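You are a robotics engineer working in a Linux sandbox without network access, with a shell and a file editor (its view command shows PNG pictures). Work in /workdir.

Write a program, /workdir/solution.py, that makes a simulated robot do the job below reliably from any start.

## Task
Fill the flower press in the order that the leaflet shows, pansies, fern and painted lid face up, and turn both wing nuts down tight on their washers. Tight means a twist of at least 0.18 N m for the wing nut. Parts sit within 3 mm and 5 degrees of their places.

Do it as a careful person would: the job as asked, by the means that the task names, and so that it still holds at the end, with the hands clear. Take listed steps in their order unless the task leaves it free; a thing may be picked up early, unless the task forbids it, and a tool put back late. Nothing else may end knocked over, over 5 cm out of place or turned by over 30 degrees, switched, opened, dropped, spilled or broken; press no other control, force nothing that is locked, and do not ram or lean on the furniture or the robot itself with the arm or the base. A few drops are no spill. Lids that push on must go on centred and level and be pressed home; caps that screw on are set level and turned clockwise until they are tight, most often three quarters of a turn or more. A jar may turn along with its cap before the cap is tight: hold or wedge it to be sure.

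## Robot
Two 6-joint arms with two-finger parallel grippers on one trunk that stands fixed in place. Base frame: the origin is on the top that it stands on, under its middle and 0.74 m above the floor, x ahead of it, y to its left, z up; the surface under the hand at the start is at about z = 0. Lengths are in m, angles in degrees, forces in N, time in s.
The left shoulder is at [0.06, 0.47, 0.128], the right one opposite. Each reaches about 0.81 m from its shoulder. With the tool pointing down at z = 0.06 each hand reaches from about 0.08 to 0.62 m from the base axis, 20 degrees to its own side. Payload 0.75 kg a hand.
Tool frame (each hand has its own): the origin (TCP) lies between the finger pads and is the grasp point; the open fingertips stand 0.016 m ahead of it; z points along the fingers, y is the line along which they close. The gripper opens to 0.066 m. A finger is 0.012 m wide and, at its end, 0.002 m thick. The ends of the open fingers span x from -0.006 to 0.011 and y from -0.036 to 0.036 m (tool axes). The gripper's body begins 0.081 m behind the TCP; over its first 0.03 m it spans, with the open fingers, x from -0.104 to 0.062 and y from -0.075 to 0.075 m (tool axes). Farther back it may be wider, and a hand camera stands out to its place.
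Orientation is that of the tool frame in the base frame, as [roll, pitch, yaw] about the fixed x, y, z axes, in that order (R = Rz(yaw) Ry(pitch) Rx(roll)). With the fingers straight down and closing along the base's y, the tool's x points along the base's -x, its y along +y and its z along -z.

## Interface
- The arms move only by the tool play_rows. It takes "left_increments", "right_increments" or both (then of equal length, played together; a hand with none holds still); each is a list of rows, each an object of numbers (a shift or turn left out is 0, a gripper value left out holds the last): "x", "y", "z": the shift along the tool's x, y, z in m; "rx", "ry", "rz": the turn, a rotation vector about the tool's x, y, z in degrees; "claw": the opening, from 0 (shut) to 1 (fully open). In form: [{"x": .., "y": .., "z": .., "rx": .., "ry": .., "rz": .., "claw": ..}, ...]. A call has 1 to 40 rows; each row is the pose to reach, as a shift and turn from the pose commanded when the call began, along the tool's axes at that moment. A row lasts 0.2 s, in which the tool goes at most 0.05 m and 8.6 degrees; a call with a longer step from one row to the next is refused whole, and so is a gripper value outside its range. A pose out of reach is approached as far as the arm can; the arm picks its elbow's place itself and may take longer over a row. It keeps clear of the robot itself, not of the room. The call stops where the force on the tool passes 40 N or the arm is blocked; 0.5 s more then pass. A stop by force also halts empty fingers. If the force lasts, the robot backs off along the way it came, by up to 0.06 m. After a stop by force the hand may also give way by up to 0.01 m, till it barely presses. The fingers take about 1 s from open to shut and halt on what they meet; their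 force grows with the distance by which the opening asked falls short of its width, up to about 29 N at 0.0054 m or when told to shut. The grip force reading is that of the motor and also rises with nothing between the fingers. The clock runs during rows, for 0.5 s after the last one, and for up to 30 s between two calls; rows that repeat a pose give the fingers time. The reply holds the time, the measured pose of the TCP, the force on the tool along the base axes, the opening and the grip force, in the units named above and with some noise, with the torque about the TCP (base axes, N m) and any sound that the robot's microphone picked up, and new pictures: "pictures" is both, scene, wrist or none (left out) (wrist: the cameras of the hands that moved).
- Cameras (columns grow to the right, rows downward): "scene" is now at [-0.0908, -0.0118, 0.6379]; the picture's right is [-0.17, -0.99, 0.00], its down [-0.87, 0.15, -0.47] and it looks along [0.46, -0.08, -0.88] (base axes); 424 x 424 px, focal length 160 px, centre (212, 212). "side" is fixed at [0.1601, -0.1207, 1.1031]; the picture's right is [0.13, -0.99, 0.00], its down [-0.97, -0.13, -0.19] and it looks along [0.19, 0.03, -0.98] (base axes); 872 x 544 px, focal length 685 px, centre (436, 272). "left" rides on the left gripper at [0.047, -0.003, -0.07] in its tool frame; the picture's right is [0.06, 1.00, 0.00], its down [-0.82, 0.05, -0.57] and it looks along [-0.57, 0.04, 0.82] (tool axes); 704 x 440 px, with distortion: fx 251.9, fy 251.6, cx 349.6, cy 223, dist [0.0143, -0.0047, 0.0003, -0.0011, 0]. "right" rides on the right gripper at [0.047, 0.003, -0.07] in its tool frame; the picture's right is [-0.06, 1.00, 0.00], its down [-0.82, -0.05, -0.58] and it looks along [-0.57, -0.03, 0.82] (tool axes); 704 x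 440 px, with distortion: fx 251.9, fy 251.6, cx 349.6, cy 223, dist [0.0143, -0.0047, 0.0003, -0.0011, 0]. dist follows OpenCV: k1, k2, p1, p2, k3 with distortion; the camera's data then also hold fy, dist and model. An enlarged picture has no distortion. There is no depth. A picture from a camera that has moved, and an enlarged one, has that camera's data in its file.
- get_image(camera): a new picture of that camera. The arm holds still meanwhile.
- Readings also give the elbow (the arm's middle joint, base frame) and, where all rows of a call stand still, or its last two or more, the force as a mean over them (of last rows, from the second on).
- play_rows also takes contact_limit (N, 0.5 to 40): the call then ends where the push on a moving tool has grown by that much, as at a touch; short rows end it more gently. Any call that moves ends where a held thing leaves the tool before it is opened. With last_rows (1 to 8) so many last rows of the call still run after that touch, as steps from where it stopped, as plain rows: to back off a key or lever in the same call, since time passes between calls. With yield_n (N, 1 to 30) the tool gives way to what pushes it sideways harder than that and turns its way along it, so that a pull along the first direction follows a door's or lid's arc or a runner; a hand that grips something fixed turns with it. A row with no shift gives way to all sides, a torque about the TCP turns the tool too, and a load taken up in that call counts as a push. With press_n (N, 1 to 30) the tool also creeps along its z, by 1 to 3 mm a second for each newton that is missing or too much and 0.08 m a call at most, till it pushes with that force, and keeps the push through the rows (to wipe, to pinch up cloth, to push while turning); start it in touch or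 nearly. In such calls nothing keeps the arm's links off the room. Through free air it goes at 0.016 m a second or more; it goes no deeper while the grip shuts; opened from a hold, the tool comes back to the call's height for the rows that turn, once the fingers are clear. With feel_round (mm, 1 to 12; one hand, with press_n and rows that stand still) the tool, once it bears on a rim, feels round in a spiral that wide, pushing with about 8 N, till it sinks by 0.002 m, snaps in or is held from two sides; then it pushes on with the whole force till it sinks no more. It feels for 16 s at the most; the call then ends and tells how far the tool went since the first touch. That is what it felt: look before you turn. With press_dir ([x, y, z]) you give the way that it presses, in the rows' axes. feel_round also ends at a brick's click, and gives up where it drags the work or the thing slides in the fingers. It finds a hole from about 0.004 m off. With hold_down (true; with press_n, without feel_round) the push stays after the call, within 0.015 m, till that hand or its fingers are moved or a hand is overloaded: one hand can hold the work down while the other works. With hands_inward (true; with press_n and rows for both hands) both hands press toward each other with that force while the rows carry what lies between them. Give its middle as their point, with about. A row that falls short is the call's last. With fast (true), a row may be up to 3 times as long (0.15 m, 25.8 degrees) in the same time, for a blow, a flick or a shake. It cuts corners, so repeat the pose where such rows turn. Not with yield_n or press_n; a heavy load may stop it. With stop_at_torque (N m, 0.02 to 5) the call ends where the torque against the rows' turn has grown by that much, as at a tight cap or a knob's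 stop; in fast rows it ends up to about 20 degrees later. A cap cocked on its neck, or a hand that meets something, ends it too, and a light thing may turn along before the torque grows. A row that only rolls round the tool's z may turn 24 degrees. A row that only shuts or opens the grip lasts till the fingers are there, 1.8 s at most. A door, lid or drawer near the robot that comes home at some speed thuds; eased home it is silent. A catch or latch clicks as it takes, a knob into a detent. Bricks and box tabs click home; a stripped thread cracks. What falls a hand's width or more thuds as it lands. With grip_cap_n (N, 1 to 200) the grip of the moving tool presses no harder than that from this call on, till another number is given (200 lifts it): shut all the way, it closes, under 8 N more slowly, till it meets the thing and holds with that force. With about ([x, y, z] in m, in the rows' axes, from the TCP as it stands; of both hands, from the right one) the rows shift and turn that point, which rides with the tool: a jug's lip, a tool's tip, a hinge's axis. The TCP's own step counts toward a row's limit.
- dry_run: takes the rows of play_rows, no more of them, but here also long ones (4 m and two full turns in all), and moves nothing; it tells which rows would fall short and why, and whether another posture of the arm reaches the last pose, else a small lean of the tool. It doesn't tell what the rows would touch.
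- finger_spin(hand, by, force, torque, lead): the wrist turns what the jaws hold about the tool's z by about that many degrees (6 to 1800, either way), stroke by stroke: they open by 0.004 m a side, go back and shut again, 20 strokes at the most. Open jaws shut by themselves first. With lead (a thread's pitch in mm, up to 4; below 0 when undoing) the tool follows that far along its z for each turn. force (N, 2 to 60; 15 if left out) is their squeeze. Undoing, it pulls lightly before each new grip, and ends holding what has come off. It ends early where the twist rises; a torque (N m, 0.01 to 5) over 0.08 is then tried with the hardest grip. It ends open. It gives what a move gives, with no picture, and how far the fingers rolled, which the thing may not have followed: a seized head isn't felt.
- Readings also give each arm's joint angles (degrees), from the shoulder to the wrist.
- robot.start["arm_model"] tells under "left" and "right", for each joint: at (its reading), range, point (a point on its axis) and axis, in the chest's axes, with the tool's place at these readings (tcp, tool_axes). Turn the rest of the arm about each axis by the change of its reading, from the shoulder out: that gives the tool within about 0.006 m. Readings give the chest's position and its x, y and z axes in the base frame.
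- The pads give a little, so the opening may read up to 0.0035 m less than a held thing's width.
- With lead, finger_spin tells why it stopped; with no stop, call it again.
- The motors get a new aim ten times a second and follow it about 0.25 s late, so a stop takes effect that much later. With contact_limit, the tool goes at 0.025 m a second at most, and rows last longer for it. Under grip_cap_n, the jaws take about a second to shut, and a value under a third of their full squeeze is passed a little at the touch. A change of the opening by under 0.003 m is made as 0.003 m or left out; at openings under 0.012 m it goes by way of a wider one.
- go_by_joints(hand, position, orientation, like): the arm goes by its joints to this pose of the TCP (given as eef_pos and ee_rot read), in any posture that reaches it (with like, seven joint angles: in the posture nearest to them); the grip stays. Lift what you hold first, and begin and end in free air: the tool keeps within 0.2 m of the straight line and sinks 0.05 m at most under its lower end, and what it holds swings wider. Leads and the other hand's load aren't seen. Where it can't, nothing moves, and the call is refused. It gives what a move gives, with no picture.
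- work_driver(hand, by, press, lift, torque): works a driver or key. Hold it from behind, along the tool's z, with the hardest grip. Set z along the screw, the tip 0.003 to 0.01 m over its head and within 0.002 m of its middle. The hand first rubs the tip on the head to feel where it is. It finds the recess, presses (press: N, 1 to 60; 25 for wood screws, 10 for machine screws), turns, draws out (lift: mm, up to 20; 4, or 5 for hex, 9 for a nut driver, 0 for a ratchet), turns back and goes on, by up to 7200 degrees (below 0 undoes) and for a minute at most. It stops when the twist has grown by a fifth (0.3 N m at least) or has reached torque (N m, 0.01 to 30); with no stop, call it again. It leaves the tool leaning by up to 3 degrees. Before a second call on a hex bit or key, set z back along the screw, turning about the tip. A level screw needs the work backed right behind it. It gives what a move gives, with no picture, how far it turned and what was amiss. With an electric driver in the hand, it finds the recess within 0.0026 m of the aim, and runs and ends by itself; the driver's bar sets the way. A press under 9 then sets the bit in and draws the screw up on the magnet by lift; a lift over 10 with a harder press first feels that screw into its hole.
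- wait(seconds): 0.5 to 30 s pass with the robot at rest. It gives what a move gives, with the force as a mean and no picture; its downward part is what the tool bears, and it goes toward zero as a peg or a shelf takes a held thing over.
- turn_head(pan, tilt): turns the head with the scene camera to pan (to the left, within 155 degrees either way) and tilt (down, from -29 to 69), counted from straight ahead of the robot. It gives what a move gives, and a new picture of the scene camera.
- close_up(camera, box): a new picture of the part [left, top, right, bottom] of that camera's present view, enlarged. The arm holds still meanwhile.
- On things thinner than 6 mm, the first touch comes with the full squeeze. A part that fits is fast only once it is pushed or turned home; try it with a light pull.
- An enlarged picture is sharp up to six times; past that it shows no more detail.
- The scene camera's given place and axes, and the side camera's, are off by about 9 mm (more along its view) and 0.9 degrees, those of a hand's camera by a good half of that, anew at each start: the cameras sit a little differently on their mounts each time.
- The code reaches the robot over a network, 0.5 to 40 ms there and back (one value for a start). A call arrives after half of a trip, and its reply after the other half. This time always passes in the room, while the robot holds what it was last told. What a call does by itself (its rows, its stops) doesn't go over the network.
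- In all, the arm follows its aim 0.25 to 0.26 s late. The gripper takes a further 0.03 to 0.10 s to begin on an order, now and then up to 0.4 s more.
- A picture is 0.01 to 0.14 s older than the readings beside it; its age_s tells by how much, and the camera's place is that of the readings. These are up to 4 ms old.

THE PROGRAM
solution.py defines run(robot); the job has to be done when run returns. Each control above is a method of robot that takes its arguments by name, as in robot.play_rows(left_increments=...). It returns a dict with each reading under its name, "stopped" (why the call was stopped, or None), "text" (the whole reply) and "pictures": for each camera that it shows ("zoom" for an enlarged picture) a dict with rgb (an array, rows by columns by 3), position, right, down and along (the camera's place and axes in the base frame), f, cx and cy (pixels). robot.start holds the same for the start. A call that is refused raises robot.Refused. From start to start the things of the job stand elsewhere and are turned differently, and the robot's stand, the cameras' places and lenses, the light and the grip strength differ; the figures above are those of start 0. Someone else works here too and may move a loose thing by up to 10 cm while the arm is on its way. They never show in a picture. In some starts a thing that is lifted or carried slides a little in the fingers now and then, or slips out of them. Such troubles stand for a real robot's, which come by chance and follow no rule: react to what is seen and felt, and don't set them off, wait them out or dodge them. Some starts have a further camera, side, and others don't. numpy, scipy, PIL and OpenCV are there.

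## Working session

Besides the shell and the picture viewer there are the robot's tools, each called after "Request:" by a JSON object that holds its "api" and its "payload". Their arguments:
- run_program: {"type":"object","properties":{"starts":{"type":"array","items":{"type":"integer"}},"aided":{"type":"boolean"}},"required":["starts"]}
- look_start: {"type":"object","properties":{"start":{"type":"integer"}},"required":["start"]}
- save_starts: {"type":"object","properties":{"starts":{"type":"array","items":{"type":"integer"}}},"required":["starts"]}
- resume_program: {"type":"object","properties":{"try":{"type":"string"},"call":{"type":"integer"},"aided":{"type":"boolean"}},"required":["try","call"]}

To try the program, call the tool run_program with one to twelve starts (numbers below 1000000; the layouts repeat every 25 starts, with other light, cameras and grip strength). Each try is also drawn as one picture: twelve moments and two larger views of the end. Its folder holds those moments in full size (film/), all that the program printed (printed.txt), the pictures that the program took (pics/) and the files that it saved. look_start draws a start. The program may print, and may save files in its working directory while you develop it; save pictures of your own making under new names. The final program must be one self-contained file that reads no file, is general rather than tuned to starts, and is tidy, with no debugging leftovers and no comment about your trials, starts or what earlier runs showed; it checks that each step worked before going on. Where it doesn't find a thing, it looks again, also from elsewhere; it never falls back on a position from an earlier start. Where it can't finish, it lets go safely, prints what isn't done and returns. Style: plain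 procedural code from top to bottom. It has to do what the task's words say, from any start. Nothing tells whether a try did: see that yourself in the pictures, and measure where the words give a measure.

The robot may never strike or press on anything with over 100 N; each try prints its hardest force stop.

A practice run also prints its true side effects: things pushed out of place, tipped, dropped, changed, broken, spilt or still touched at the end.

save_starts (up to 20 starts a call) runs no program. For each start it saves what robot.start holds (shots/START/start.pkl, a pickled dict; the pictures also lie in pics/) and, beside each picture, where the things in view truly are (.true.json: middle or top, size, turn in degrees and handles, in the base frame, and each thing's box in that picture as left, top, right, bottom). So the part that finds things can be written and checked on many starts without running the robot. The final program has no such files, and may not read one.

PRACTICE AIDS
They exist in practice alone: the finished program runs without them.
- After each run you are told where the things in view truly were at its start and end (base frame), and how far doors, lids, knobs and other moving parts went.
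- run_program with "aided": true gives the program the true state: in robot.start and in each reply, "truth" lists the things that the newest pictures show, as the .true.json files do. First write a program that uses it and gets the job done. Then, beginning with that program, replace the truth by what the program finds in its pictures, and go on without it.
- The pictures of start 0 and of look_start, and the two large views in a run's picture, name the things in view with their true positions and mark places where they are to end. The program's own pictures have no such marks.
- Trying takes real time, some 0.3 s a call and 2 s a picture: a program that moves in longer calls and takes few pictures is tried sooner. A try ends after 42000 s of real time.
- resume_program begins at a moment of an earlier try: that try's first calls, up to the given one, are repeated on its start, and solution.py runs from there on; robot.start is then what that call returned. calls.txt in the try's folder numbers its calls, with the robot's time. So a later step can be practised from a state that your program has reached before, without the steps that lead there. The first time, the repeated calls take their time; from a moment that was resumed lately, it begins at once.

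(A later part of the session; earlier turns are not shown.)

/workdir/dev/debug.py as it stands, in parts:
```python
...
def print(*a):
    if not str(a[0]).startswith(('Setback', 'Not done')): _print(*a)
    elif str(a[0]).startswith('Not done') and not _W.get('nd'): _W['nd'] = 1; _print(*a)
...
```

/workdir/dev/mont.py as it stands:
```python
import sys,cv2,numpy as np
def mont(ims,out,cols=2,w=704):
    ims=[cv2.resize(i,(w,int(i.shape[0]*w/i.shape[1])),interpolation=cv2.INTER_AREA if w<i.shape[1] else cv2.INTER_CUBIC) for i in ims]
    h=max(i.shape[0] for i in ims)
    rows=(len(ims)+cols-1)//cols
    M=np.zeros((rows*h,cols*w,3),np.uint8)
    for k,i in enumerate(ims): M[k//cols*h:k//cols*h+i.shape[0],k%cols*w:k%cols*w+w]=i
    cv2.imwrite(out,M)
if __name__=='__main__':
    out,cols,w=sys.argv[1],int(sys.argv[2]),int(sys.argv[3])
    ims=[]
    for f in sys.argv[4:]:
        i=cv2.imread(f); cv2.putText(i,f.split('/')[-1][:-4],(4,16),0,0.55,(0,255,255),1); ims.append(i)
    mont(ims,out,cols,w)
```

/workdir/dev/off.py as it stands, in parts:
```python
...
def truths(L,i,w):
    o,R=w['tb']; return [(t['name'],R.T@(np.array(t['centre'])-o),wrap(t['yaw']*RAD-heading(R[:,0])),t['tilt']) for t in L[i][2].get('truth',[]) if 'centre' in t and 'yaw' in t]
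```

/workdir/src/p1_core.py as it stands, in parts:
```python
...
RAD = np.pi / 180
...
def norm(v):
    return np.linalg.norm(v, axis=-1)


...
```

```bash
cd /workdir; grep -n -A16 "def level_wings" dev/src_028/p3_hands.py; grep -n -B3 -A3 "level_wings(" dev/src_028/p3_hands.py | tail -30; for r in runs/027_* runs/028_*; do echo == $r; grep -n "closer nut.*tilt \(8\|9\|10\|11\)\|gripped.*gap\(3[0-9]\|2[5-9]\|0\.\|[0-9]\.\)\|SETBACK.*\(nut\|left the tool\)\|level" $r/dbg.txt | cut -c1-150; done
```

```text
241:def level_wings(w, arm, nut, R):
242-    """Press both wings of a lying nut down until they are level, so that both tips come well between the pads."""
243-    corner = min(PAD + [[-0.005, 0, 0], [0.005, 0, 0]], key=lambda point: point @ R[2])
244-    p = nut["p"] + 0.007 * nut["R"][:, 2] - R @ corner
245-    set_fingers(w, arm, 0.02)
246-    settle(w, arm, p + 0.012 * UP, R, within=0.0008)
247-    lower(w, arm, p[2] + 0.001)
248-    #D say('levelled', hs(w, arm))
249-    move(w, arm, p + 0.02 * UP, R, rest=3)
250-    set_fingers(w, arm, opening_for("nut"))
251-
252-
253-def take(w, arm, thing):
254-    """Look at a part from far and from near, grip it and make sure that it is held."""
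255-    kind = thing["kind"]
256-    _, p, R = best_grip(w, arm, thing)
257-    set_fingers(w, arm, OPENING)
238-    return thing, view
239-
240-
241:def level_wings(w, arm, nut, R):
242-    """Press both wings of a lying nut down until they are level, so that both tips come well between the pads."""
243-    corner = min(PAD + [[-0.005, 0, 0], [0.005, 0, 0]], key=lambda point: point @ R[2])
244-    p = nut["p"] + 0.007 * nut["R"][:, 2] - R @ corner
--
269-        p, R, _ = min(grips_on(arm, thing), key=lambda grip: norm(grip[0] - p) + 0.1 * norm(turn_vector(grip[1] @ R.T)))
270-        if not (tries_left and is_lying(thing) and abs(thing["R"][2, 1]) > np.sin(9 * RAD)):
271-            break
272:        level_wings(w, arm, thing, R)
273-    settle(w, arm, p + hover / 2, R, within=0.0015 if is_plate(kind) else 0.0008)
274-    lower(w, arm, max(p[2], MAT + hang(arm, R) - 0.0005))
275-    p, R = hand_pose(w, arm)
== runs/027_start0
3:[38] closer nut 0.92 [-126.9 -118.1   19.8] tilt 90 roll -1 | [-127.1 -117.8   20. ] y125 t90
4:[43] closer nut 0.95 [-127.1 -118.3   19.8] tilt 91 roll 1 | [-127.1 -117.8   20. ] y125 t90
5:[46] gripped r p[-118.  -111.4   29.1] yaw34.7 z[-14.5  -9.9] gap34.0 gf13.1 F[ 0.6  0.2 10.4] T[-0.06, 0.03, 0.0]
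12:[66] closer nut 0.83 [-121.7  -50.3   19.9] tilt 90 roll -16 | [-122.1  -49.8   20. ] y-97 t90
13:[71] closer nut 0.94 [-121.6  -50.6   19.7] tilt 90 roll -15 | [-122.1  -49.8   20. ] y-97 t90
14:[74] gripped r p[-131.9  -48.9   29.3] yaw174.4 z[17.9 -1.7] gap34.0 gf12.7 F[-2.5 -4.7  8. ] T[-0.16, -0.09, 0.04]
18:[78] SETBACK the right arm was stopped: stopped in row 5 (right hand): the held thing left the tool; the commanded pose is now the measured one
21:[92] closer nut 0.89 [-144.6  -33.6   18.8] tilt 116 roll -4 | [-145.   -32.8   19. ] y-138 t118
22:[98] closer nut 0.92 [-144.3  -33.6   18.9] tilt 116 roll 0 | [-145.   -32.8   19. ] y-138 t118
23:[104] gripped l p[-149.6  -29.6   31.5] yaw-48.3 z[ 15.5 -17.3] gap34.8 gf13.7 F[-3.8 19.6  1.3] T[-0.35, -0.17, -0.03]
30:[125] closer nut 0.83 [-110.7  362.    18.9] tilt 116 roll 6 | [-111.6  362.2   19. ] y99 t118
31:[130] closer nut 0.84 [-110.8  362.    18.9] tilt 116 roll 6 | [-111.6  362.2   19. ] y99 t118
32:[136] gripped l p[-100.1  363.5   29.4] yaw8.9 z[-17.4  -2.8] gap35.2 gf13.4 F[ 0.6  0.7 12.2] T[0.19, 0.18, -0.08]
39:[155] closer nut 0.77 [-129.2  322.8   19. ] tilt 115 roll -5 | [-129.6  323.2   19. ] y89 t118
40:[160] closer nut 0.82 [-129.2  322.8   18.9] tilt 116 roll -5 | [-129.6  323.2   19. ] y89 t118
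41:[164] gripped l p[-117.4  323.8   28.8] yaw0.2 z[-17.7  -0.1] gap35.2 gf13.7 F[ 6.6 -2.1 16.1] T[0.59, 0.34, -0.21]
43:[165] SETBACK the left arm was stopped: stopped in row 4 (left hand): the held thing left the tool; the commanded pose is now the measured one
46:[179] closer nut 0.78 [-123.6  326.6   18.9] tilt 115 roll -0 | [-124.6  327.2   19. ] y97 t118
47:[184] closer nut 0.85 [-124.   326.5   18.8] tilt 116 roll -1 | [-124.6  327.2   19. ] y97 t118
48:[188] gripped l p[-113.8  326.8   29.3] yaw6.4 z[-17.9  -2.1] gap35.2 gf13.2 F[ 4.2 -2.1 10.2] T[0.38, 0.28, -0.12]
55:[208] closer nut 0.79 [-129.   377.1   19. ] tilt 115 roll -5 | [-129.6  377.2   19. ] y89 t118
56:[213] closer nut 0.83 [-129.2  377.1   18.9] tilt 116 roll -3 | [-129.6  377.2   19. ] y89 t118
57:[220] gripped l p[-117.6  378.1   29.3] yaw-0.2 z[-17.8   0. ] gap34.8 gf13.8 F[ 1.1  2.  11.9] T[0.4, 0.12, -0.14]
64:[239] closer nut 0.84 [-112.1  329.    18.9] tilt 116 roll -4 | [-112.6  329.2   19. ] y117 t118
65:[244] closer nut 0.87 [-112.4  329.1   18.8] tilt 116 roll 3 | [-112.6  329.2   19. ] y117 t118
66:[247] gripped l p[-103.2  333.9   29.2] yaw28.3 z[-15.6  -8.5] gap34.8 gf13.2 F[1.4 1.5 9.5] T[0.19, 0.36, -0.08]
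73:[266] closer nut 0.76 [-128.2  366.7   19. ] tilt 115 roll -5 | [-128.6  367.2   19. ] y87 t118
74:[271] closer nut 0.83 [-128.4  366.7   18.9] tilt 116 roll -4 | [-128.6  367.2   19. ] y87 t118
75:[275] gripped l p[-117.6  366.6   29.2] yaw-2.3 z[-17.9   0.7] gap34.8 gf13.2 F[-1.1  2.9  6.9] T[-0.05, -0.15, 0.02]
82:[294] closer nut 0.80 [-129.   314.6   19. ] tilt 115 roll -5 | [-129.6  315.2   19. ] y88 t118
83:[299] closer nut 0.83 [-129.1  314.5   18.9] tilt 116 roll -4 | [-129.6  315.2   19. ] y88 t118
84:[302] gripped l p[-117.1  315.    29.3] yaw-1.0 z[-17.7   0.3] gap35.2 gf13.7 F[ 2.3  1.3 14.8] T[0.53, 0.33, -0.19]
91:[322] closer nut 0.78 [-128.1  368.    19.1] tilt 115 roll 7 | [-129.6  368.2   19. ] y93 t118
92:[327] closer nut 0.83 [-128.3  368.1   18.9] tilt 116 roll -5 | [-129.6  368.2   19. ] y93 t118
93:[330] gripped l p[-116.6  369.2   29.1] yaw3.6 z[-17.8  -1.1] gap35.2 gf13.7 F[ 5.   0.6 14.6] T[0.5, 0.34, -0.12]
100:[350] closer nut 0.83 [-110.1  322.    18.9] tilt 116 roll -5 | [-110.6  322.2   19. ] y113 t118
101:[355] closer nut 0.85 [-110.3  322.    18.9] tilt 116 roll 4 | [-110.6  322.2   19. ] y113 t118
102:[359] gripped l p[-99.4 325.8  29.1] yaw24.0 z[-16.4  -7.4] gap35.2 gf12.7 F[ 5.4 -0.8 14. ] T[0.43, 0.47, -0.1]
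109:[379] closer nut 0.74 [-117.5  369.3   19. ] tilt 115 roll -5 | [-118.6  369.2   19. ] y84 t118
110:[384] closer nut 0.84 [-117.9  369.3   18.8] tilt 116 roll -4 | [-118.6  369.2   19. ] y84 t118
111:[388] gripped l p[-106.2  368.8   29. ] yaw-5.6 z[-17.6   1.7] gap34.8 gf13.3 F[-2.1  2.8  7.3] T[0.0, -0.06, 0.03]
118:[408] closer nut 0.76 [-126.3  323.7   19. ] tilt 115 roll 4 | [-127.6  324.2   19. ] y99 t118
119:[414] closer nut 0.83 [-126.5  323.8   18.9] tilt 116 roll 6 | [-127.6  324.2   19. ] y99 t118
120:[419] gripped l p[-116.1  327.3   29.3] yaw9.8 z[-17.8  -3. ] gap34.8 gf14.0 F[ 5.5 -1.9 14.8] T[0.55, 0.34, -0.22]
== runs/027_start4
3:[38] closer nut 0.90 [-159.7    1.9   19.9] tilt 90 roll -2 | [-160.2    2.4   20. ] y1 t90
4:[44] closer nut 0.95 [-159.7    2.2   19.9] tilt 90 roll -4 | [-160.2    2.4   20. ] y1 t90
5:[47] gripped r p[-159.3   -7.2   29.1] yaw-89.9 z[-0.1 18. ] gap34.0 gf13.0 F[-1.8 -1.1  6.3] T[0.04, -0.09, 0.04]
12:[66] closer nut 0.82 [-145.2  136.1   19.8] tilt 90 roll -21 | [-145.4  136.2   20. ] y19 t90
13:[71] closer nut 0.91 [-145.3  136.    19.7] tilt 91 roll -18 | [-145.4  136.2   20. ] y19 t90
14:[75] gripped l p[-141.8  125.3   29.3] yaw-70.1 z[-6.  16.5] gap34.0 gf13.7 F[ 1.  -2.4  7.1] T[0.23, -0.03, 0.02]
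190:[522] gripped l p[-130.9  328.7   34. ] yaw158.2 z[ 0.  -0.3] gap34.0 gf12.7 F[-1.2  0.3  1.5] T[-0.22, -0.1, 0.04]
199:[548] SETBACK the hand's camera does not show the nut where it was seen before
204:[573] gripped l p[-130.2  330.5   32.3] yaw155.7 z[-0.3  0. ] gap33.2 gf13.6 F[ 0.5 -1.4  2.7] T[0.03, -0.1, -0.04]
215:[613] gripped l p[-129.6  329.9   32.8] yaw154.9 z[-0.4 -0.1] gap33.2 gf13.7 F[-3.2  2.7  0.6] T[-0.27, -0.12, -0.01]
225:[646] SETBACK the hand's camera does not show the nut where it was seen before
230:[669] gripped l p[-91.7 398.1  32.6] yaw-28.4 z[0.2 0. ] gap33.2 gf13.7 F[ 1.2 -0.3  3.4] T[0.15, 0.23, 0.03]
241:[705] gripped l p[-94.4 398.5  32.6] yaw-29.0 z[ 0.1 -0.2] gap33.4 gf13.6 F[-2.8  1.5  1. ] T[-0.18, -0.18, 0.04]
271:[854] gripped r p[-130.  -106.3   33.6] yaw160.7 z[ 0.3 -0.2] gap33.4 gf13.3 F[0.1 0.7 3.2] T[0.01, 0.05, -0.03]
290:[901] gripped r p[-125.9 -108.2   32.8] yaw162.1 z[-0.3  0.2] gap33.0 gf13.6 F[-2.5 -3.4  1.5] T[0.25, -0.09, -0.03]
== runs/027_start9
3:[38] closer nut 0.90 [-117.6 -330.2   19.9] tilt 90 roll -6 | [-117.4 -330.2   20. ] y-58 t90
4:[44] closer nut 0.80 [-117.7 -329.6   19.9] tilt 90 roll 5 | [-117.4 -330.2   20. ] y-58 t90
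6:[50] gripped r p[-122.1 -330.9   31.8] yaw28.3 z[21.9 11.8] gap9.3 gf6.3 F[0.1 1.1 4.6] T[-0.01, 0.28, 0.02]
7:[50] SETBACK the fingers shut to 9 mm, not on the nut
10:[64] closer nut 0.84 [-106.7 -333.4   19.9] tilt 90 roll -20 | [-106.4 -333.4   20. ] y-36 t90
11:[69] closer nut 0.89 [-106.6 -333.6   19.8] tilt 90 roll -20 | [-106.4 -333.4   20. ] y-36 t90
12:[72] gripped r p[-110.8 -341.8   29.1] yaw-126.9 z[10.7 14.4] gap33.9 gf16.1 F[ 0.3 -1.7  9.4] T[-0.06, 0.12, 0.11]
16:[80] SETBACK the right arm was stopped: stopped in row 6 (right hand): the held thing left the tool; the commanded pose is now the measured one
19:[94] closer nut 0.87 [-150.6  -71.    19.8] tilt 91 roll 22 | [-151.1  -70.8   20. ] y37 t90
20:[100] closer nut 0.88 [-150.3  -70.8   19.8] tilt 90 roll 17 | [-151.1  -70.8   20. ] y37 t90
21:[104] gripped r p[-141.9  -77.5   28.8] yaw-54.9 z[-10.4  14.8] gap33.6 gf12.9 F[1.7 0.1 9.7] T[-0.27, 0.22, 0.14]
23:[105] SETBACK the right arm was stopped: stopped in row 4 (right hand): the held thing left the tool; the commanded pose is now the measured one
26:[119] closer nut 0.89 [-150.6  -58.2   19.8] tilt 90 roll -22 | [-150.9  -58.8   20. ] y80 t90
27:[125] closer nut 0.93 [-150.9  -58.5   19.8] tilt 90 roll -18 | [-150.9  -58.8   20. ] y80 t90
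28:[132] gripped r p[-138.4  -60.    28.9] yaw-9.2 z[-17.2   2.9] gap33.9 gf16.0 F[-0.3 -3.9 11. ] T[-0.2, 0.01, 0.07]
30:[133] SETBACK the right arm was stopped: stopped in row 4 (right hand): the held thing left the tool; the commanded pose is now the measured one
33:[147] closer nut 0.77 [-146.1  -62.8   19. ] tilt 115 roll 6 | [-147.   -62.8   19. ] y93 t118
34:[152] closer nut 0.83 [-146.4  -62.7   18.8] tilt 116 roll 5 | [-147.   -62.8   19. ] y93 t118
35:[158] gripped r p[-134.7  -61.4   28.9] yaw4.8 z[-17.8  -1.5] gap34.8 gf16.1 F[-1.2 -3.7  6. ] T[-0.04, -0.1, -0.04]
42:[176] closer nut 0.79 [-134.   260.7   18.9] tilt 115 roll -6 | [-133.8  260.    19. ] y-172 t118
43:[181] closer nut 0.85 [-134.2  260.5   18.9] tilt 116 roll 4 | [-133.8  260.    19. ] y-172 t118
44:[189] gripped l p[-134.3  267.7   29.4] yaw98.3 z[  2.8 -18.1] gap34.8 gf16.3 F[-0.6  1.  10.8] T[0.18, 0.11, -0.09]
51:[209] closer nut 0.82 [-94.8 228.7  19. ] tilt 115 roll 5 | [-95.2 228.5  19. ] y120 t118
52:[214] closer nut 0.85 [-95.3 228.6  18.8] tilt 116 roll 0 | [-95.2 228.5  19. ] y120 t118
53:[217] gripped l p[-86.2 232.6  29.2] yaw30.7 z[-15.2  -9.4] gap34.8 gf15.6 F[ 4.7 -1.5  8.7] T[0.16, 0.28, -0.08]
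60:[237] closer nut 0.80 [-126.4  241.6   18.9] tilt 116 roll -5 | [-127.   241.9   19. ] y83 t118
61:[243] closer nut 0.82 [-126.8  241.9   18.8] tilt 116 roll 2 | [-127.   241.9   19. ] y83 t118
62:[246] gripped l p[-114.7  239.8   29.1] yaw-5.3 z[-17.7   1.4] gap34.8 gf12.3 F[-0.1 -0.4  8.3] T[-0.02, -0.09, -0.04]
69:[266] closer nut 0.90 [-130.1  285.3   19.8] tilt 91 roll 19 | [-130.4  286.    20. ] y81 t90
70:[271] closer nut 0.90 [-130.3  285.7   19.8] tilt 91 roll 15 | [-130.4  286.    20. ] y81 t90
71:[274] gripped l p[-119.4  282.9   29. ] yaw-9.6 z[-17.2   2.8] gap33.9 gf12.7 F[-0.2  0.3  7. ] T[-0.07, -0.09, -0.02]
== runs/028_start0
3:[38] closer nut 0.92 [-127.  -118.1   19.8] tilt 90 roll -2 | [-127.1 -117.8   20. ] y125 t90
4:[43] SETBACK the hand's camera does not show the nut where it was seen before
7:[57] closer nut 0.85 [-158.7 -169.4   18.9] tilt 116 roll 3 | [-159.2 -169.8   19. ] y157 t118
8:[62] closer nut 0.85 [-158.8 -169.5   18.8] tilt 116 roll -3 | [-159.2 -169.8   19. ] y157 t118
9:[66] gripped r p[-153.2 -159.9   29.3] yaw66.8 z[ -7.  -16.2] gap34.8 gf13.7 F[ 2.2  1.3 11.8] T[-0.11, 0.11, -0.08]
16:[85] closer nut 0.92 [-120.1 -104.3   19.8] tilt 91 roll 20 | [-120.1 -103.8   20. ] y128 t90
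17:[91] closer nut 0.93 [-120.3 -104.1   19.8] tilt 90 roll 14 | [-120.1 -103.8   20. ] y128 t90
18:[96] levelled r p[-120.5 -102.6   37.6] yaw36.6 z[-14.2 -10.5] gap20.0 gf0.0 F[ 0.2 -1.   8.2] T[-0.2, 0.2, 0.02]
19:[100] closer nut 0.85 [-122.7 -101.1   19.8] tilt 90 roll -19 | [-123.1 -100.8   20. ] y128 t90
20:[103] levelled r p[-123.3 -100.9   37.6] yaw38.7 z[-13.7 -11.1] gap20.0 gf0.0 F[-0.2 -0.5  7.5] T[-0.18, 0.17, -0.01]
21:[107] closer nut 0.92 [-120.3 -104.    19.8] tilt 90 roll 17 | [-121.1 -103.8   20. ] y128 t90
22:[114] gripped r p[-110.6  -96.4   28.9] yaw36.3 z[-14.  -10.2] gap34.0 gf12.8 F[ 0.5  1.1 11.6] T[-0.12, -0.01, 0.03]
29:[135] closer nut 0.85 [-121.6  -50.4   19.9] tilt 90 roll -17 | [-122.1  -49.8   20. ] y-97 t90
30:[141] closer nut 0.92 [-121.6  -50.5   19.7] tilt 91 roll -15 | [-122.1  -49.8   20. ] y-97 t90
31:[146] levelled r p[-121.2  -49.5   37.7] yaw174.0 z[17.6 -1.9] gap20.0 gf0.1 F[-0.7  2.5  8.9] T[-0.23, 0.12, -0.06]
32:[150] closer nut 0.87 [-121.8  -51.4   19.8] tilt 90 roll -18 | [-122.1  -50.8   20. ] y-97 t90
33:[156] levelled r p[-122.6  -49.9   37.5] yaw174.3 z[17.5 -1.7] gap20.0 gf0.1 F[0.3 1.4 6.1] T[-0.19, 0.11, -0.11]
34:[160] closer nut 0.83 [-121.5  -48.2   19.8] tilt 90 roll 20 | [-121.1  -47.8   20. ] y-97 t90
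35:[165] gripped r p[-132.   -45.3   29.1] yaw171.9 z[17.8 -2.6] gap34.0 gf13.3 F[-0.7  0.3  9.3] T[-0.1, 0.04, -0.05]
225:[635] gripped l p[-128.5  356.9   33.3] yaw76.7 z[ 0.3 -0.1] gap33.3 gf14.1 F[-1.7  3.1  2. ] T[-0.2, -0.18, 0.0]
254:[769] SETBACK neither hand can grip the nut where it lies
259:[792] gripped r p[-146.8 -153.1   34.1] yaw119.9 z[-0.1  0.4] gap34.8 gf14.0 F[-0.2 -0.1  6.1] T[-0.06, 0.08, 0.02]
== runs/028_start1
3:[38] closer nut 0.91 [-139.6 -206.6   19.8] tilt 90 roll 1 | [-140. -206.   20.] y-39 t90
4:[43] closer nut 0.88 [-139.3 -206.6   19.9] tilt 90 roll -7 | [-140. -206.   20.] y-39 t90
7:[46] SETBACK the fingers shut to 16 mm, not on the nut
10:[61] closer nut 0.90 [-138.1 -196.9   19.8] tilt 90 roll -21 | [-138. -197.   20.] y-103 t90
11:[66] closer nut 0.89 [-138.1 -196.9   19.7] tilt 91 roll -19 | [-138. -197.   20.] y-103 t90
12:[74] levelled r p[-137.9 -196.8   37.6] yaw167.6 z[17.5 -3.7] gap19.9 gf0.1 F[-1.8 -1.3 15. ] T[-0.26, 0.13, -0.18]
13:[78] closer nut 0.87 [-138.3 -197.2   19.8] tilt 90 roll -8 | [-138. -197.   20.] y-102 t90
14:[85] gripped r p[-149.3 -196.9   29.1] yaw168.5 z[18.2 -3.6] gap33.8 gf15.8 F[-2.5 -2.3  9.8] T[-0.17, 0.01, -0.09]
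18:[94] SETBACK the right arm was stopped: stopped in row 5 (right hand): the held thing left the tool; the commanded pose is now the measured one
21:[108] closer nut 0.91 [-128.9   77.2   19.8] tilt 90 roll 17 | [-129.   77.   20.] y86 t90
22:[113] closer nut 0.93 [-128.9   77.2   19.8] tilt 90 roll 15 | [-129.   77.   20.] y86 t90
23:[120] levelled l p[-127.6   78.1   37.9] yaw-3.5 z[-17.5   0.9] gap19.9 gf0.1 F[ 3.8 -3.3  9. ] T[0.24, 0.07, -0.07]
24:[124] closer nut 0.92 [-129.1   76.7   19.8] tilt 90 roll 17 | [-130.   77.   20.] y87 t90
25:[128] levelled l p[-128.3   77.3   37.8] yaw-3.5 z[-17.9   1.3] gap19.9 gf0.1 F[-0.4  1.6  4.3] T[0.14, -0.02, -0.01]
26:[132] closer nut 0.90 [-128.9   80.7   19.8] tilt 90 roll -19 | [-129.   81.   20.] y87 t90
27:[135] gripped l p[-116.9   80.5   29.4] yaw-2.3 z[-17.9   0.6] gap33.8 gf16.3 F[ 6.7 -9.8 12.4] T[0.47, 0.11, -0.1]
31:[140] SETBACK the left arm was stopped: stopped in row 5 (left hand): the held thing left the tool; the commanded pose is now the measured one
34:[154] closer nut 0.82 [-154.6  124.2   18.9] tilt 116 roll 5 | [-155.  124.   19.] y-115 t118
35:[159] closer nut 0.86 [-154.4  124.2   18.9] tilt 116 roll 5 | [-155.  124.   19.] y-115 t118
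36:[163] gripped l p[-163.   129.1   29.4] yaw155.1 z[16.  -7.8] gap35.0 gf12.8 F[1.8 0.1 8. ] T[0.33, -0.07, -0.01]
43:[185] closer nut 0.91 [-139.5  300.7   19.8] tilt 90 roll 18 | [-140.  301.   20.] y-91 t90
44:[191] closer nut 0.91 [-139.4  300.7   19.8] tilt 90 roll 16 | [-140.  301.   20.] y-91 t90
45:[196] levelled l p[-138.2  300.1   37.5] yaw178.4 z[17.8 -0.6] gap19.9 gf0.1 F[ 0.8 -1.2  9.6] T[0.24, 0.12, 0.09]
46:[200] closer nut 0.91 [-139.4  301.8   19.8] tilt 90 roll 19 | [-140.  302.   20.] y-91 t90
47:[204] levelled l p[-138.2  300.3   37.8] yaw178.9 z[17.6  0. ] gap19.9 gf0.1 F[ 0.2 -1.4  7.2] T[0.18, 0.09, 0.08]
48:[208] closer nut 0.82 [-139.6  297.5   19.8] tilt 90 roll -21 | [-140.  298.   20.] y-91 t90
49:[211] gripped l p[-149.7  297.8   29.3] yaw179.9 z[18.4 -0.1] gap33.8 gf15.8 F[ 0.1 -1.5  8.9] T[0.14, 0.06, 0.04]
53:[220] SETBACK the left arm was stopped: stopped in row 4 (left hand): the held thing left the tool; the commanded pose is now the measured one
== runs/028_start2
3:[38] closer nut 0.94 [-91.5   7.6  19.9] tilt 90 roll -9 | [-91.5   7.8  20. ] y-151 t90
4:[44] closer nut 0.84 [-91.8   8.   19.9] tilt 90 roll 1 | [-91.5   7.8  20. ] y-151 t90
5:[48] gripped l p[-93.1  14.   31.6] yaw-61.4 z[ 11.3 -20.8] gap34.0 gf12.4 F[ 1.5 -1.3  8.8] T[0.41, -0.08, 0.04]
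9:[56] SETBACK the left arm was stopped: stopped in row 5 (left hand): the held thing left the tool; the commanded pose is now the measured one
12:[71] closer nut 0.85 [-131.1 -147.7   19.9] tilt 90 roll -19 | [-131.3 -147.2   20. ] y71 t90
13:[76] closer nut 0.92 [-131.4 -147.6   19.7] tilt 91 roll -17 | [-131.3 -147.2   20. ] y71 t90
14:[80] levelled r p[-130.6 -147.    37.5] yaw-18.9 z[-16.7   6. ] gap19.9 gf0.2 F[ 1.7 -1.3 10. ] T[-0.21, 0.14, 0.11]
15:[84] closer nut 0.88 [-131.1 -147.2   19.8] tilt 90 roll -18 | [-131.3 -147.2   20. ] y71 t90
16:[90] levelled r p[-128.9 -146.6   37.4] yaw-19.2 z[-16.3   5.9] gap19.9 gf0.0 F[ 1.7 -0.2 11.8] T[-0.21, 0.17, 0.08]
17:[94] closer nut 0.83 [-132.7 -151.    19.8] tilt 91 roll 20 | [-132.3 -150.2   20. ] y71 t90
18:[99] gripped r p[-120.7 -155.2   29.1] yaw-18.7 z[-16.7   5.9] gap34.0 gf12.3 F[ 0.7 -4.  18.9] T[-0.45, 0.34, 0.16]
20:[100] SETBACK the right arm was stopped: stopped in row 4 (right hand): the held thing left the tool; the commanded pose is now the measured one
203:[570] gripped l p[-127.1  324.1   31.7] yaw49.8 z[-0.3  0.3] gap33.2 gf12.4 F[-2.8  4.9  0.6] T[-0.3, -0.11, 0.03]
241:[715] gripped r p[-144.9 -142.9   33.7] yaw9.4 z[-0.1 -0.1] gap33.6 gf12.7 F[ 2.1 -0.5  3.9] T[-0.01, 0.02, 0.0]
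== runs/028_start3
4:[48] closer nut 0.92 [-162.2   97.9   19.8] tilt 91 roll 3 | [-162.3   98.3   20. ] y-131 t90
5:[54] closer nut 0.97 [-162.2   97.6   19.8] tilt 90 roll -3 | [-162.3   98.3   20. ] y-131 t90
6:[63] gripped r p[-171.3  105.    29.6] yaw138.8 z[ 13.4 -11.9] gap33.8 gf16.0 F[-1.1  2.5 11.3] T[-0.31, 0.1, -0.05]
13:[84] closer nut 0.87 [-121.6  287.3   19.8] tilt 90 roll -21 | [-122.   288.2   20. ] y13 t90
14:[89] closer nut 0.89 [-121.7  287.1   19.9] tilt 90 roll -19 | [-122.   288.2   20. ] y13 t90
15:[94] levelled l p[-120.2  286.3   37.5] yaw-76.9 z[-3.8 17.3] gap19.9 gf0.2 F[ 0.2 -1.7  5.8] T[0.19, 0.21, -0.01]
16:[98] closer nut 0.80 [-125.9  286.    19.9] tilt 90 roll -5 | [-126.   287.2   20. ] y13 t90
17:[102] gripped l p[-124.5  272.6   29.1] yaw-79.2 z[-3.3 17.7] gap34.1 gf12.4 F[-2.6  3.8  5.7] T[-0.16, -0.02, -0.05]
19:[103] SETBACK the left arm was stopped: stopped in row 4 (left hand): the held thing left the tool; the commanded pose is now the measured one
22:[117] closer nut 0.76 [-127.   281.4   19. ] tilt 115 roll -6 | [-127.   282.2   19. ] y-0 t118
23:[122] closer nut 0.81 [-127.1  281.4   18.9] tilt 116 roll -5 | [-127.   282.2   19. ] y-0 t118
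24:[127] gripped l p[-127.5  270.3   29. ] yaw-89.8 z[-0.2 17.9] gap34.8 gf15.8 F[-0.2 -0.8 10.4] T[0.09, 0.1, 0.07]
31:[146] closer nut 0.87 [-124.9  321.7   19.9] tilt 90 roll 21 | [-125.   322.2   20. ] y26 t90
32:[151] closer nut 0.84 [-125.1  321.6   19.9] tilt 90 roll -4 | [-125.   322.2   20. ] y26 t90
33:[156] gripped l p[-121.4  310.5   29.3] yaw-65.2 z[-7.4 16. ] gap34.1 gf12.6 F[ 1.9 -5.6 11.2] T[0.16, 0.45, 0.08]
35:[157] SETBACK the left arm was stopped: stopped in row 4 (left hand): the held thing left the tool; the commanded pose is now the measured one
38:[171] closer nut 0.80 [-124.6  318.4   19. ] tilt 115 roll -5 | [-125.   319.2   19. ] y15 t118
39:[176] closer nut 0.83 [-124.7  318.5   18.9] tilt 116 roll 4 | [-125.   319.2   19. ] y15 t118
40:[181] gripped l p[-121.3  308.6   29.1] yaw-74.6 z[-4.8 17. ] gap35.0 gf12.7 F[-2.3 -1.6  9.5] T[0.14, 0.03, -0.13]
47:[200] closer nut 0.87 [-120.7  261.5   19.9] tilt 90 roll -21 | [-121.1  262.2   20. ] y31 t90
48:[206] closer nut 0.89 [-120.8  261.4   19.8] tilt 90 roll -19 | [-121.1  262.2   20. ] y31 t90
49:[209] levelled l p[-120.5  260.    37.7] yaw-59.7 z[-8.8 15.2] gap19.9 gf0.0 F[ 2.1 -2.1  8.9] T[0.26, 0.19, -0.03]
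50:[213] closer nut 0.81 [-124.3  259.1   19.9] tilt 90 roll 0 | [-124.1  260.2   20. ] y31 t90
51:[219] gripped l p[-118.3  248.8   29.2] yaw-60.7 z[-8.7 15.3] gap33.8 gf16.5 F[-1.9  2.2  7.7] T[-0.16, -0.11, 0.01]
149:[445] SETBACK the left arm was stopped: stopped in row 8 (left hand): the held thing left the tool; the commanded pose is now the measured one
== runs/028_start5
3:[39] closer nut 0.88 [-166.2  -88.4   19.8] tilt 91 roll 1 | [-166.1  -87.7   20. ] y-82 t90
4:[45] closer nut 0.95 [-166.   -88.6   19.9] tilt 90 roll -2 | [-166.1  -87.7   20. ] y-82 t90
5:[51] gripped r p[-175.9  -89.5   29.4] yaw-172.3 z[17.8  2.6] gap34.1 gf13.7 F[-2.2 -2.3 16.2] T[-0.39, -0.13, -0.07]
12:[72] closer nut 0.84 [-152.8   60.9   19.8] tilt 91 roll 20 | [-152.3   61.5   20. ] y41 t90
13:[77] closer nut 0.89 [-152.7   61.1   19.7] tilt 91 roll 19 | [-152.3   61.5   20. ] y41 t90
14:[82] levelled r p[-151.3   62.3   37.9] yaw-48.5 z[-11.2  13.3] gap20.0 gf0.2 F[ 3.6  2.3 14.3] T[-0.42, 0.21, 0.12]
15:[86] closer nut 0.85 [-150.4   63.    19.6] tilt 91 roll -17 | [-150.3   63.5   20. ] y41 t90
16:[92] levelled r p[-149.5   63.3   37.8] yaw-48.8 z[-11.8  13.3] gap20.0 gf0.2 F[ 3.7  2.2 12.2] T[-0.39, 0.21, 0.11]
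17:[96] closer nut 0.89 [-150.5   62.9   19.6] tilt 91 roll -16 | [-150.3   63.5   20. ] y41 t90
18:[100] gripped r p[-142.8   55.9   29.6] yaw-49.2 z[-11.6  13.6] gap34.1 gf14.6 F[ 0.1  0.3 10.8] T[-0.18, 0.27, 0.07]
194:[535] gripped l p[-127.3  314.6   32.6] yaw5.0 z[-0.5  0.2] gap33.0 gf14.6 F[ 1.  -1.5  3.8] T[0.17, 0.12, -0.01]
224:[662] SETBACK neither hand can grip the nut where it lies
229:[685] gripped r p[-121.6 -125.1   32.9] yaw122.8 z[-0.2 -0.2] gap33.0 gf14.8 F[-1.1 -3.   1.5] T[0.2, -0.13, 0.0]
== runs/028_start9
3:[38] closer nut 0.92 [-117.5 -330.3   19.9] tilt 90 roll -7 | [-117.4 -330.2   20. ] y-58 t90
4:[44] closer nut 0.79 [-117.4 -330.    19.9] tilt 90 roll 1 | [-117.4 -330.2   20. ] y-58 t90
5:[48] gripped r p[-121.4 -331.6   31.5] yaw32.5 z[20.4 13. ] gap33.9 gf16.4 F[ 0.9  1.6 10.1] T[0.03, 0.29, 0.03]
9:[56] SETBACK the right arm was stopped: stopped in row 7 (right hand): the held thing left the tool; the commanded pose is now the measured one
12:[70] closer nut 0.91 [-150.7  -71.1   19.8] tilt 90 roll 22 | [-151.1  -70.8   20. ] y37 t90
13:[76] closer nut 0.94 [-150.4  -70.9   19.8] tilt 90 roll 13 | [-151.1  -70.8   20. ] y37 t90
14:[83] levelled r p[-149.8  -70.5   37.5] yaw-53.8 z[-10.3  14.3] gap20.1 gf0.1 F[ 1.4  1.  10.4] T[-0.26, 0.22, 0.13]
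15:[87] closer nut 0.87 [-151.3  -71.7   19.8] tilt 90 roll 20 | [-151.1  -71.8   20. ] y36 t90
16:[94] levelled r p[-150.6  -70.7   37.4] yaw-53.5 z[-10.3  14.8] gap20.1 gf0.1 F[1.5 2.  7. ] T[-0.19, 0.17, 0.1]
17:[98] closer nut 0.86 [-152.1  -72.5   19.8] tilt 90 roll 20 | [-152.1  -72.8   20. ] y36 t90
18:[103] gripped r p[-145.2  -80.8   28.8] yaw-54.5 z[-10.5  14.7] gap33.9 gf12.5 F[-3.9 -6.4  5.3] T[0.19, -0.17, -0.08]
100:[299] SETBACK the left arm was stopped: stopped in row 7 (left hand): the held thing left the tool; the commanded pose is now the measured one
361:[937] gripped l p[-130.   238.2   32. ] yaw151.8 z[-0.1 -0.2] gap33.3 gf12.0 F[ 0.8 -0.8  3.5] T[0.18, 0.15, 0.0]
392:[1083] gripped r p[-126.3 -198.3   33.1] yaw6.8 z[-0.1 -0. ] gap33.9 gf12.7 F[-1.4 -1.3  1.5] T[0.23, -0.18, -0.04]
403:[1116] gripped r p[-127.6 -200.6   32.6] yaw3.8 z[-0.3 -0.5] gap33.3 gf12.7 F[-2.4 -1.   1.4] T[0.21, -0.15, -0.06]
```

```bash
cd /workdir; ls shots | head -30; ls shots/6 shots/6/pics 2>/dev/null; ls runs/028_start3 runs/028_start3/pics 2>/dev/null | head; du -sh runs; python3 -c "import mujoco" 2>&1; cat dev/off.py; cat dev/pv.py; ls pics | head -50
```

```text
0
1
10
11
12
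13
14
15
16
17
18
19
2
20
21
22
23
24
3
4
5
6
7
8
9
shots/6:
pics
start.pkl

shots/6/pics:
000_left.json
000_left.png
000_left.true.json
000_right.json
000_right.png
000_right.true.json
000_scene.json
000_scene.png
000_scene.true.json
000_side.json
000_side.png
000_side.true.json
runs/028_start3:
calls.txt
dbg.txt
film.png
log.pkl.z
printed.txt
solution.py
94M	runs
"""offline helpers"""
import sys,glob,pickle,zlib,json,os,time,copy
sys.path.insert(0,'/workdir/dev')
exec(''.join(open(f).read() for f in sorted(glob.glob('/workdir/src/p*.py'))))
from mont import mont
np.set_printoptions(precision=1,suppress=True,linewidth=200)
def load(run):
    L,M=pickle.loads(zlib.decompress(open(f'/workdir/runs/{run}/log.pkl.z','rb').read()))
    files={}
    for f in sorted(glob.glob(f'/workdir/runs/{run}/pics/*.png'),key=lambda f:int(os.path.basename(f).split('_')[0])): files.setdefault(os.path.basename(f)[:-4].split('_')[1],[]).append(f)
    for e in reversed(L):
        for c,p in e[2]['pictures'].items(): p['file']=files[c].pop() if files.get(c) else None
    return L
def raw(e):
    c,p=list(e[2]['pictures'].items())[0]
    return c,make_view(dict(p,rgb=cv2.imread(p['file'])[...,::-1]))
def hview(L,i,refine=True):
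    c,v=raw(L[i]); w=copy.deepcopy(L[i][4]); arm=[a for a in w['arms'] if a['name']==c][0]
    v['p'],v['R']=camera_pose(w,arm,arm['q'],arm['errors'])
    placed=refine and (place_by_grid(v,False) or place_by_grid(v,True))
    if placed: learn_from_view(w,arm,arm['q'],placed); v['p'],v['R']=camera_pose(w,arm,arm['q'],arm['errors'])
    p,R=hand_pose(w,arm); v=without(study(v,arm),[p+f@R.T for f in finger_solids(arm['gap'])])
    return w,arm,v
def board_frame(s):
    T={(t['name'],tuple(t['centre'])):t for f in glob.glob(f'/workdir/shots/{s%25}/pics/*.true.json') for t in json.load(open(f))['things'] if 'centre' in t}.values()
    Ls=np.array(sorted([t['centre'][:2] for t in T if t['name'][:4] in('corr','felt','fern','pans','pain')],key=lambda c:c[1]))
    R=rot_z(-np.arctan(np.polyfit(Ls[:,1],Ls[:,0],1)[0]))
    return np.r_[Ls.mean(0),0]-R[:,0]*0.02,R,list(T)
def rect(v,c,half,res,R=np.eye(3)):
    a,b=np.meshgrid(np.arange(-half,half,res),np.arange(half,-half,-res))
    q=project(v,c+a[...,None]*R[:,0]+b[...,None]*R[:,1]).astype(np.float32)
    return cv2.remap(v['rgb'],q[...,0],q[...,1],cv2.INTER_CUBIC)[...,::-1].copy()

def zview(L,i):
    c,v=raw(L[i]); return study(dict(v,**L[i][4]['head']),{})
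def draw(v,things,im=None,k=1):
    im=cv2.resize(v['rgb'][...,::-1],None,fx=k,fy=k,interpolation=cv2.INTER_CUBIC) if im is None else im
    for t in things:
        pts,_=outline(v,t['kind'],t['p'],t['R'])
        for u in (project(v,pts)+.5)*k-.5: cv2.circle(im,tuple(np.round(u).astype(int).tolist()),int(k>2),(0,255,0) if t['kind']!='base' else (0,0,255),-1)
    return im
def truths(L,i,w):
    o,R=w['tb']; return [(t['name'],R.T@(np.array(t['centre'])-o),wrap(t['yaw']*RAD-heading(R[:,0])),t['tilt']) for t in L[i][2].get('truth',[]) if 'centre' in t and 'yaw' in t]
"""pv.py run base cols width i1 i2 ... : pictures by call number"""
exec(open('dev/off.py').read())
L=load(sys.argv[1]); base=int(sys.argv[2]); ims=[]
for i in sys.argv[5:]:
    k=int(i)-base
    while not L[k][2]['pictures']: k-=1
    im=raw(L[k])[1]['rgb'][...,::-1].copy(); cv2.putText(im,str(k+base),(4,18),0,0.6,(0,255,255),2); ims.append(im)
mont(ims,'pics/a1.png',int(sys.argv[3]),int(sys.argv[4]))
a1.png
a2.png
leaf.png
moves.pkl
```

View /workdir/runs/029_start3/film.png

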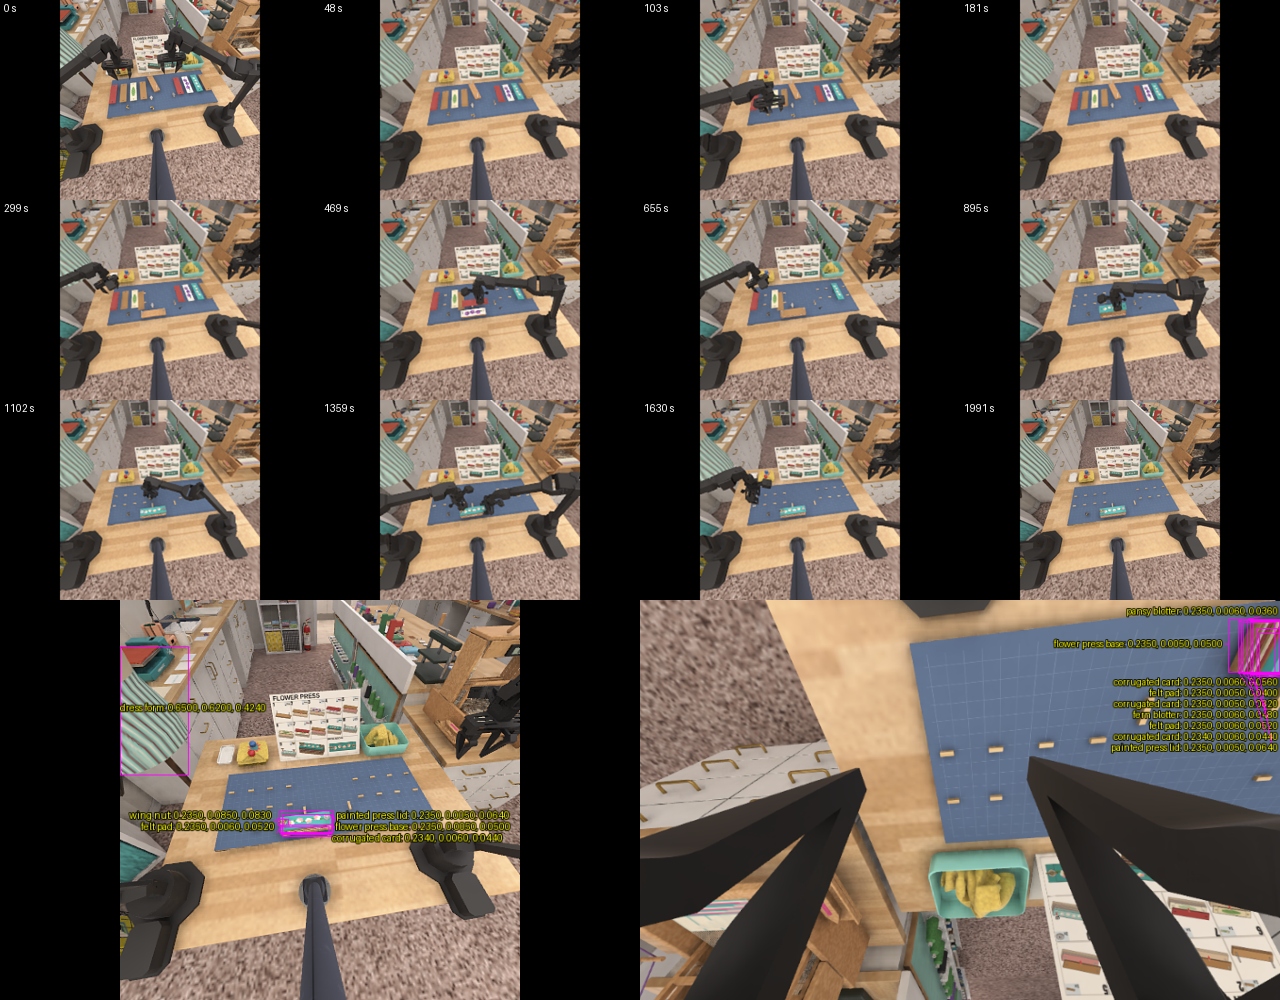

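```bash
cd /workdir; cat dev/t27.py; cat > dev/hist.py <<'EOF'
"""hist.py run name... : when things moved, by truth"""
exec(open('dev/off.py').read())
L,M=pickle.loads(zlib.decompress(open(f'/workdir/runs/{sys.argv[1]}/log.pkl.z','rb').read()))
w=[e[4] for e in L if e[4] and 'tb' in e[4]][0]
last={}
for i,e in enumerate(L):
    if not e[2]['pictures'] or not e[2].get('truth'): continue
    for n,p,y,t in truths(L,i,w):
        if not any(k in n for k in sys.argv[2:]): continue
        old=last.setdefault(n,[])
        if not any(norm(p-q)<0.004 and abs(t-tt)<4 for q,tt in old):
            old.append((p,t)); print(i,n,p*1000,round(y/RAD),t,e[3][1:5])
EOF
python3 dev/hist.py 029_start3 corr fern | head -40
```

```text
exec(open('dev/off.py').read())
for run in sys.argv[1:]:
    L=load(run); print(run)
    for i,e in enumerate(L):
        if e[2].get('stopped') and 'left the tool' in e[2]['stopped']:
            n='left' if 'left hand' in e[2]['stopped'] else 'right'
            j=i
            while not (L[j][3][1:3]==['set_fingers','take'] ): j-=1
            for k in range(j,i+1):
                r=L[k][2]
                if 'time_s' in r: print('  ',k,L[k][3][3:7] if L[k][3][1]=='drive' else L[k][3][:3],'t%.1f'%(r['time_s']-L[j][2]['time_s']),'z%.0f'%(r[n+'_eef_pos'][2]*1000),r[n+'_ee_rot'],'gap%.1f gf%.1f'%(r[n+'_finger_gap']*1000,r[n+'_grip_force']),len(L[k][1].get(n+'_increments',[])),(r['stopped'] or '')[:18])
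            print()
0 corrugated card [ 19.7 156.   23. ] 180 0 ['<module>', '_run_code', '_run_module_as_main']
0 corrugated card [ 20. 324.  23.] 180 0 ['<module>', '_run_code', '_run_module_as_main']
0 fern blotter [ 19.9 240.   23. ] 180 0 ['<module>', '_run_code', '_run_module_as_main']
0 corrugated card [  19.8 -408.    23. ] 180 0 ['<module>', '_run_code', '_run_module_as_main']
125 corrugated card [ -3.2 188.   20. ] 180 10 ['survey', 'next_step', 'do_job', 'main']
144 corrugated card [-100.3  113.2  106. ] 91 1 ['look', 'see', 'bring_over', 'thread_on']
147 corrugated card [-144.4   93.3  105. ] 90 1 ['look', 'see', 'bring_over', 'thread_on']
154 corrugated card [-144.3   94.3   82. ] 91 1 ['look', 'see', 'thread_on', 'add_layer']
160 corrugated card [-146.3   94.3   32. ] 90 0 ['look', 'see', 'view_press', 'check_fitting']
266 corrugated card [ -5.2 198.   15. ] -178 0 ['survey', 'next_step', 'do_job', 'main']
296 corrugated card [-98.4  73.2 103. ] -89 1 ['look', 'see', 'bring_over', 'thread_on']
299 corrugated card [-146.4   93.3  101. ] -90 1 ['look', 'see', 'bring_over', 'thread_on']
311 corrugated card [-144.3   95.3   44. ] -90 0 ['look', 'see', 'view_press', 'check_fitting']
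334 fern blotter [-99.3 115.2 106. ] -90 0 ['look', 'see', 'bring_over', 'thread_on']
337 fern blotter [-145.3   95.3  105. ] -90 0 ['look', 'see', 'bring_over', 'thread_on']
345 fern blotter [-144.3   95.3   81. ] -89 1 ['look', 'see', 'thread_on', 'add_layer']
351 fern blotter [-144.3   95.3   48. ] -89 0 ['look', 'see', 'view_press', 'check_fitting']
433 corrugated card [-144.3   95.3   56. ] -89 0 ['look', 'see', 'view_press', 'check_fitting']
720 corrugated card [-142.3   96.3   32. ] 91 0 ['survey', 'next_step', 'do_job', 'main']
```

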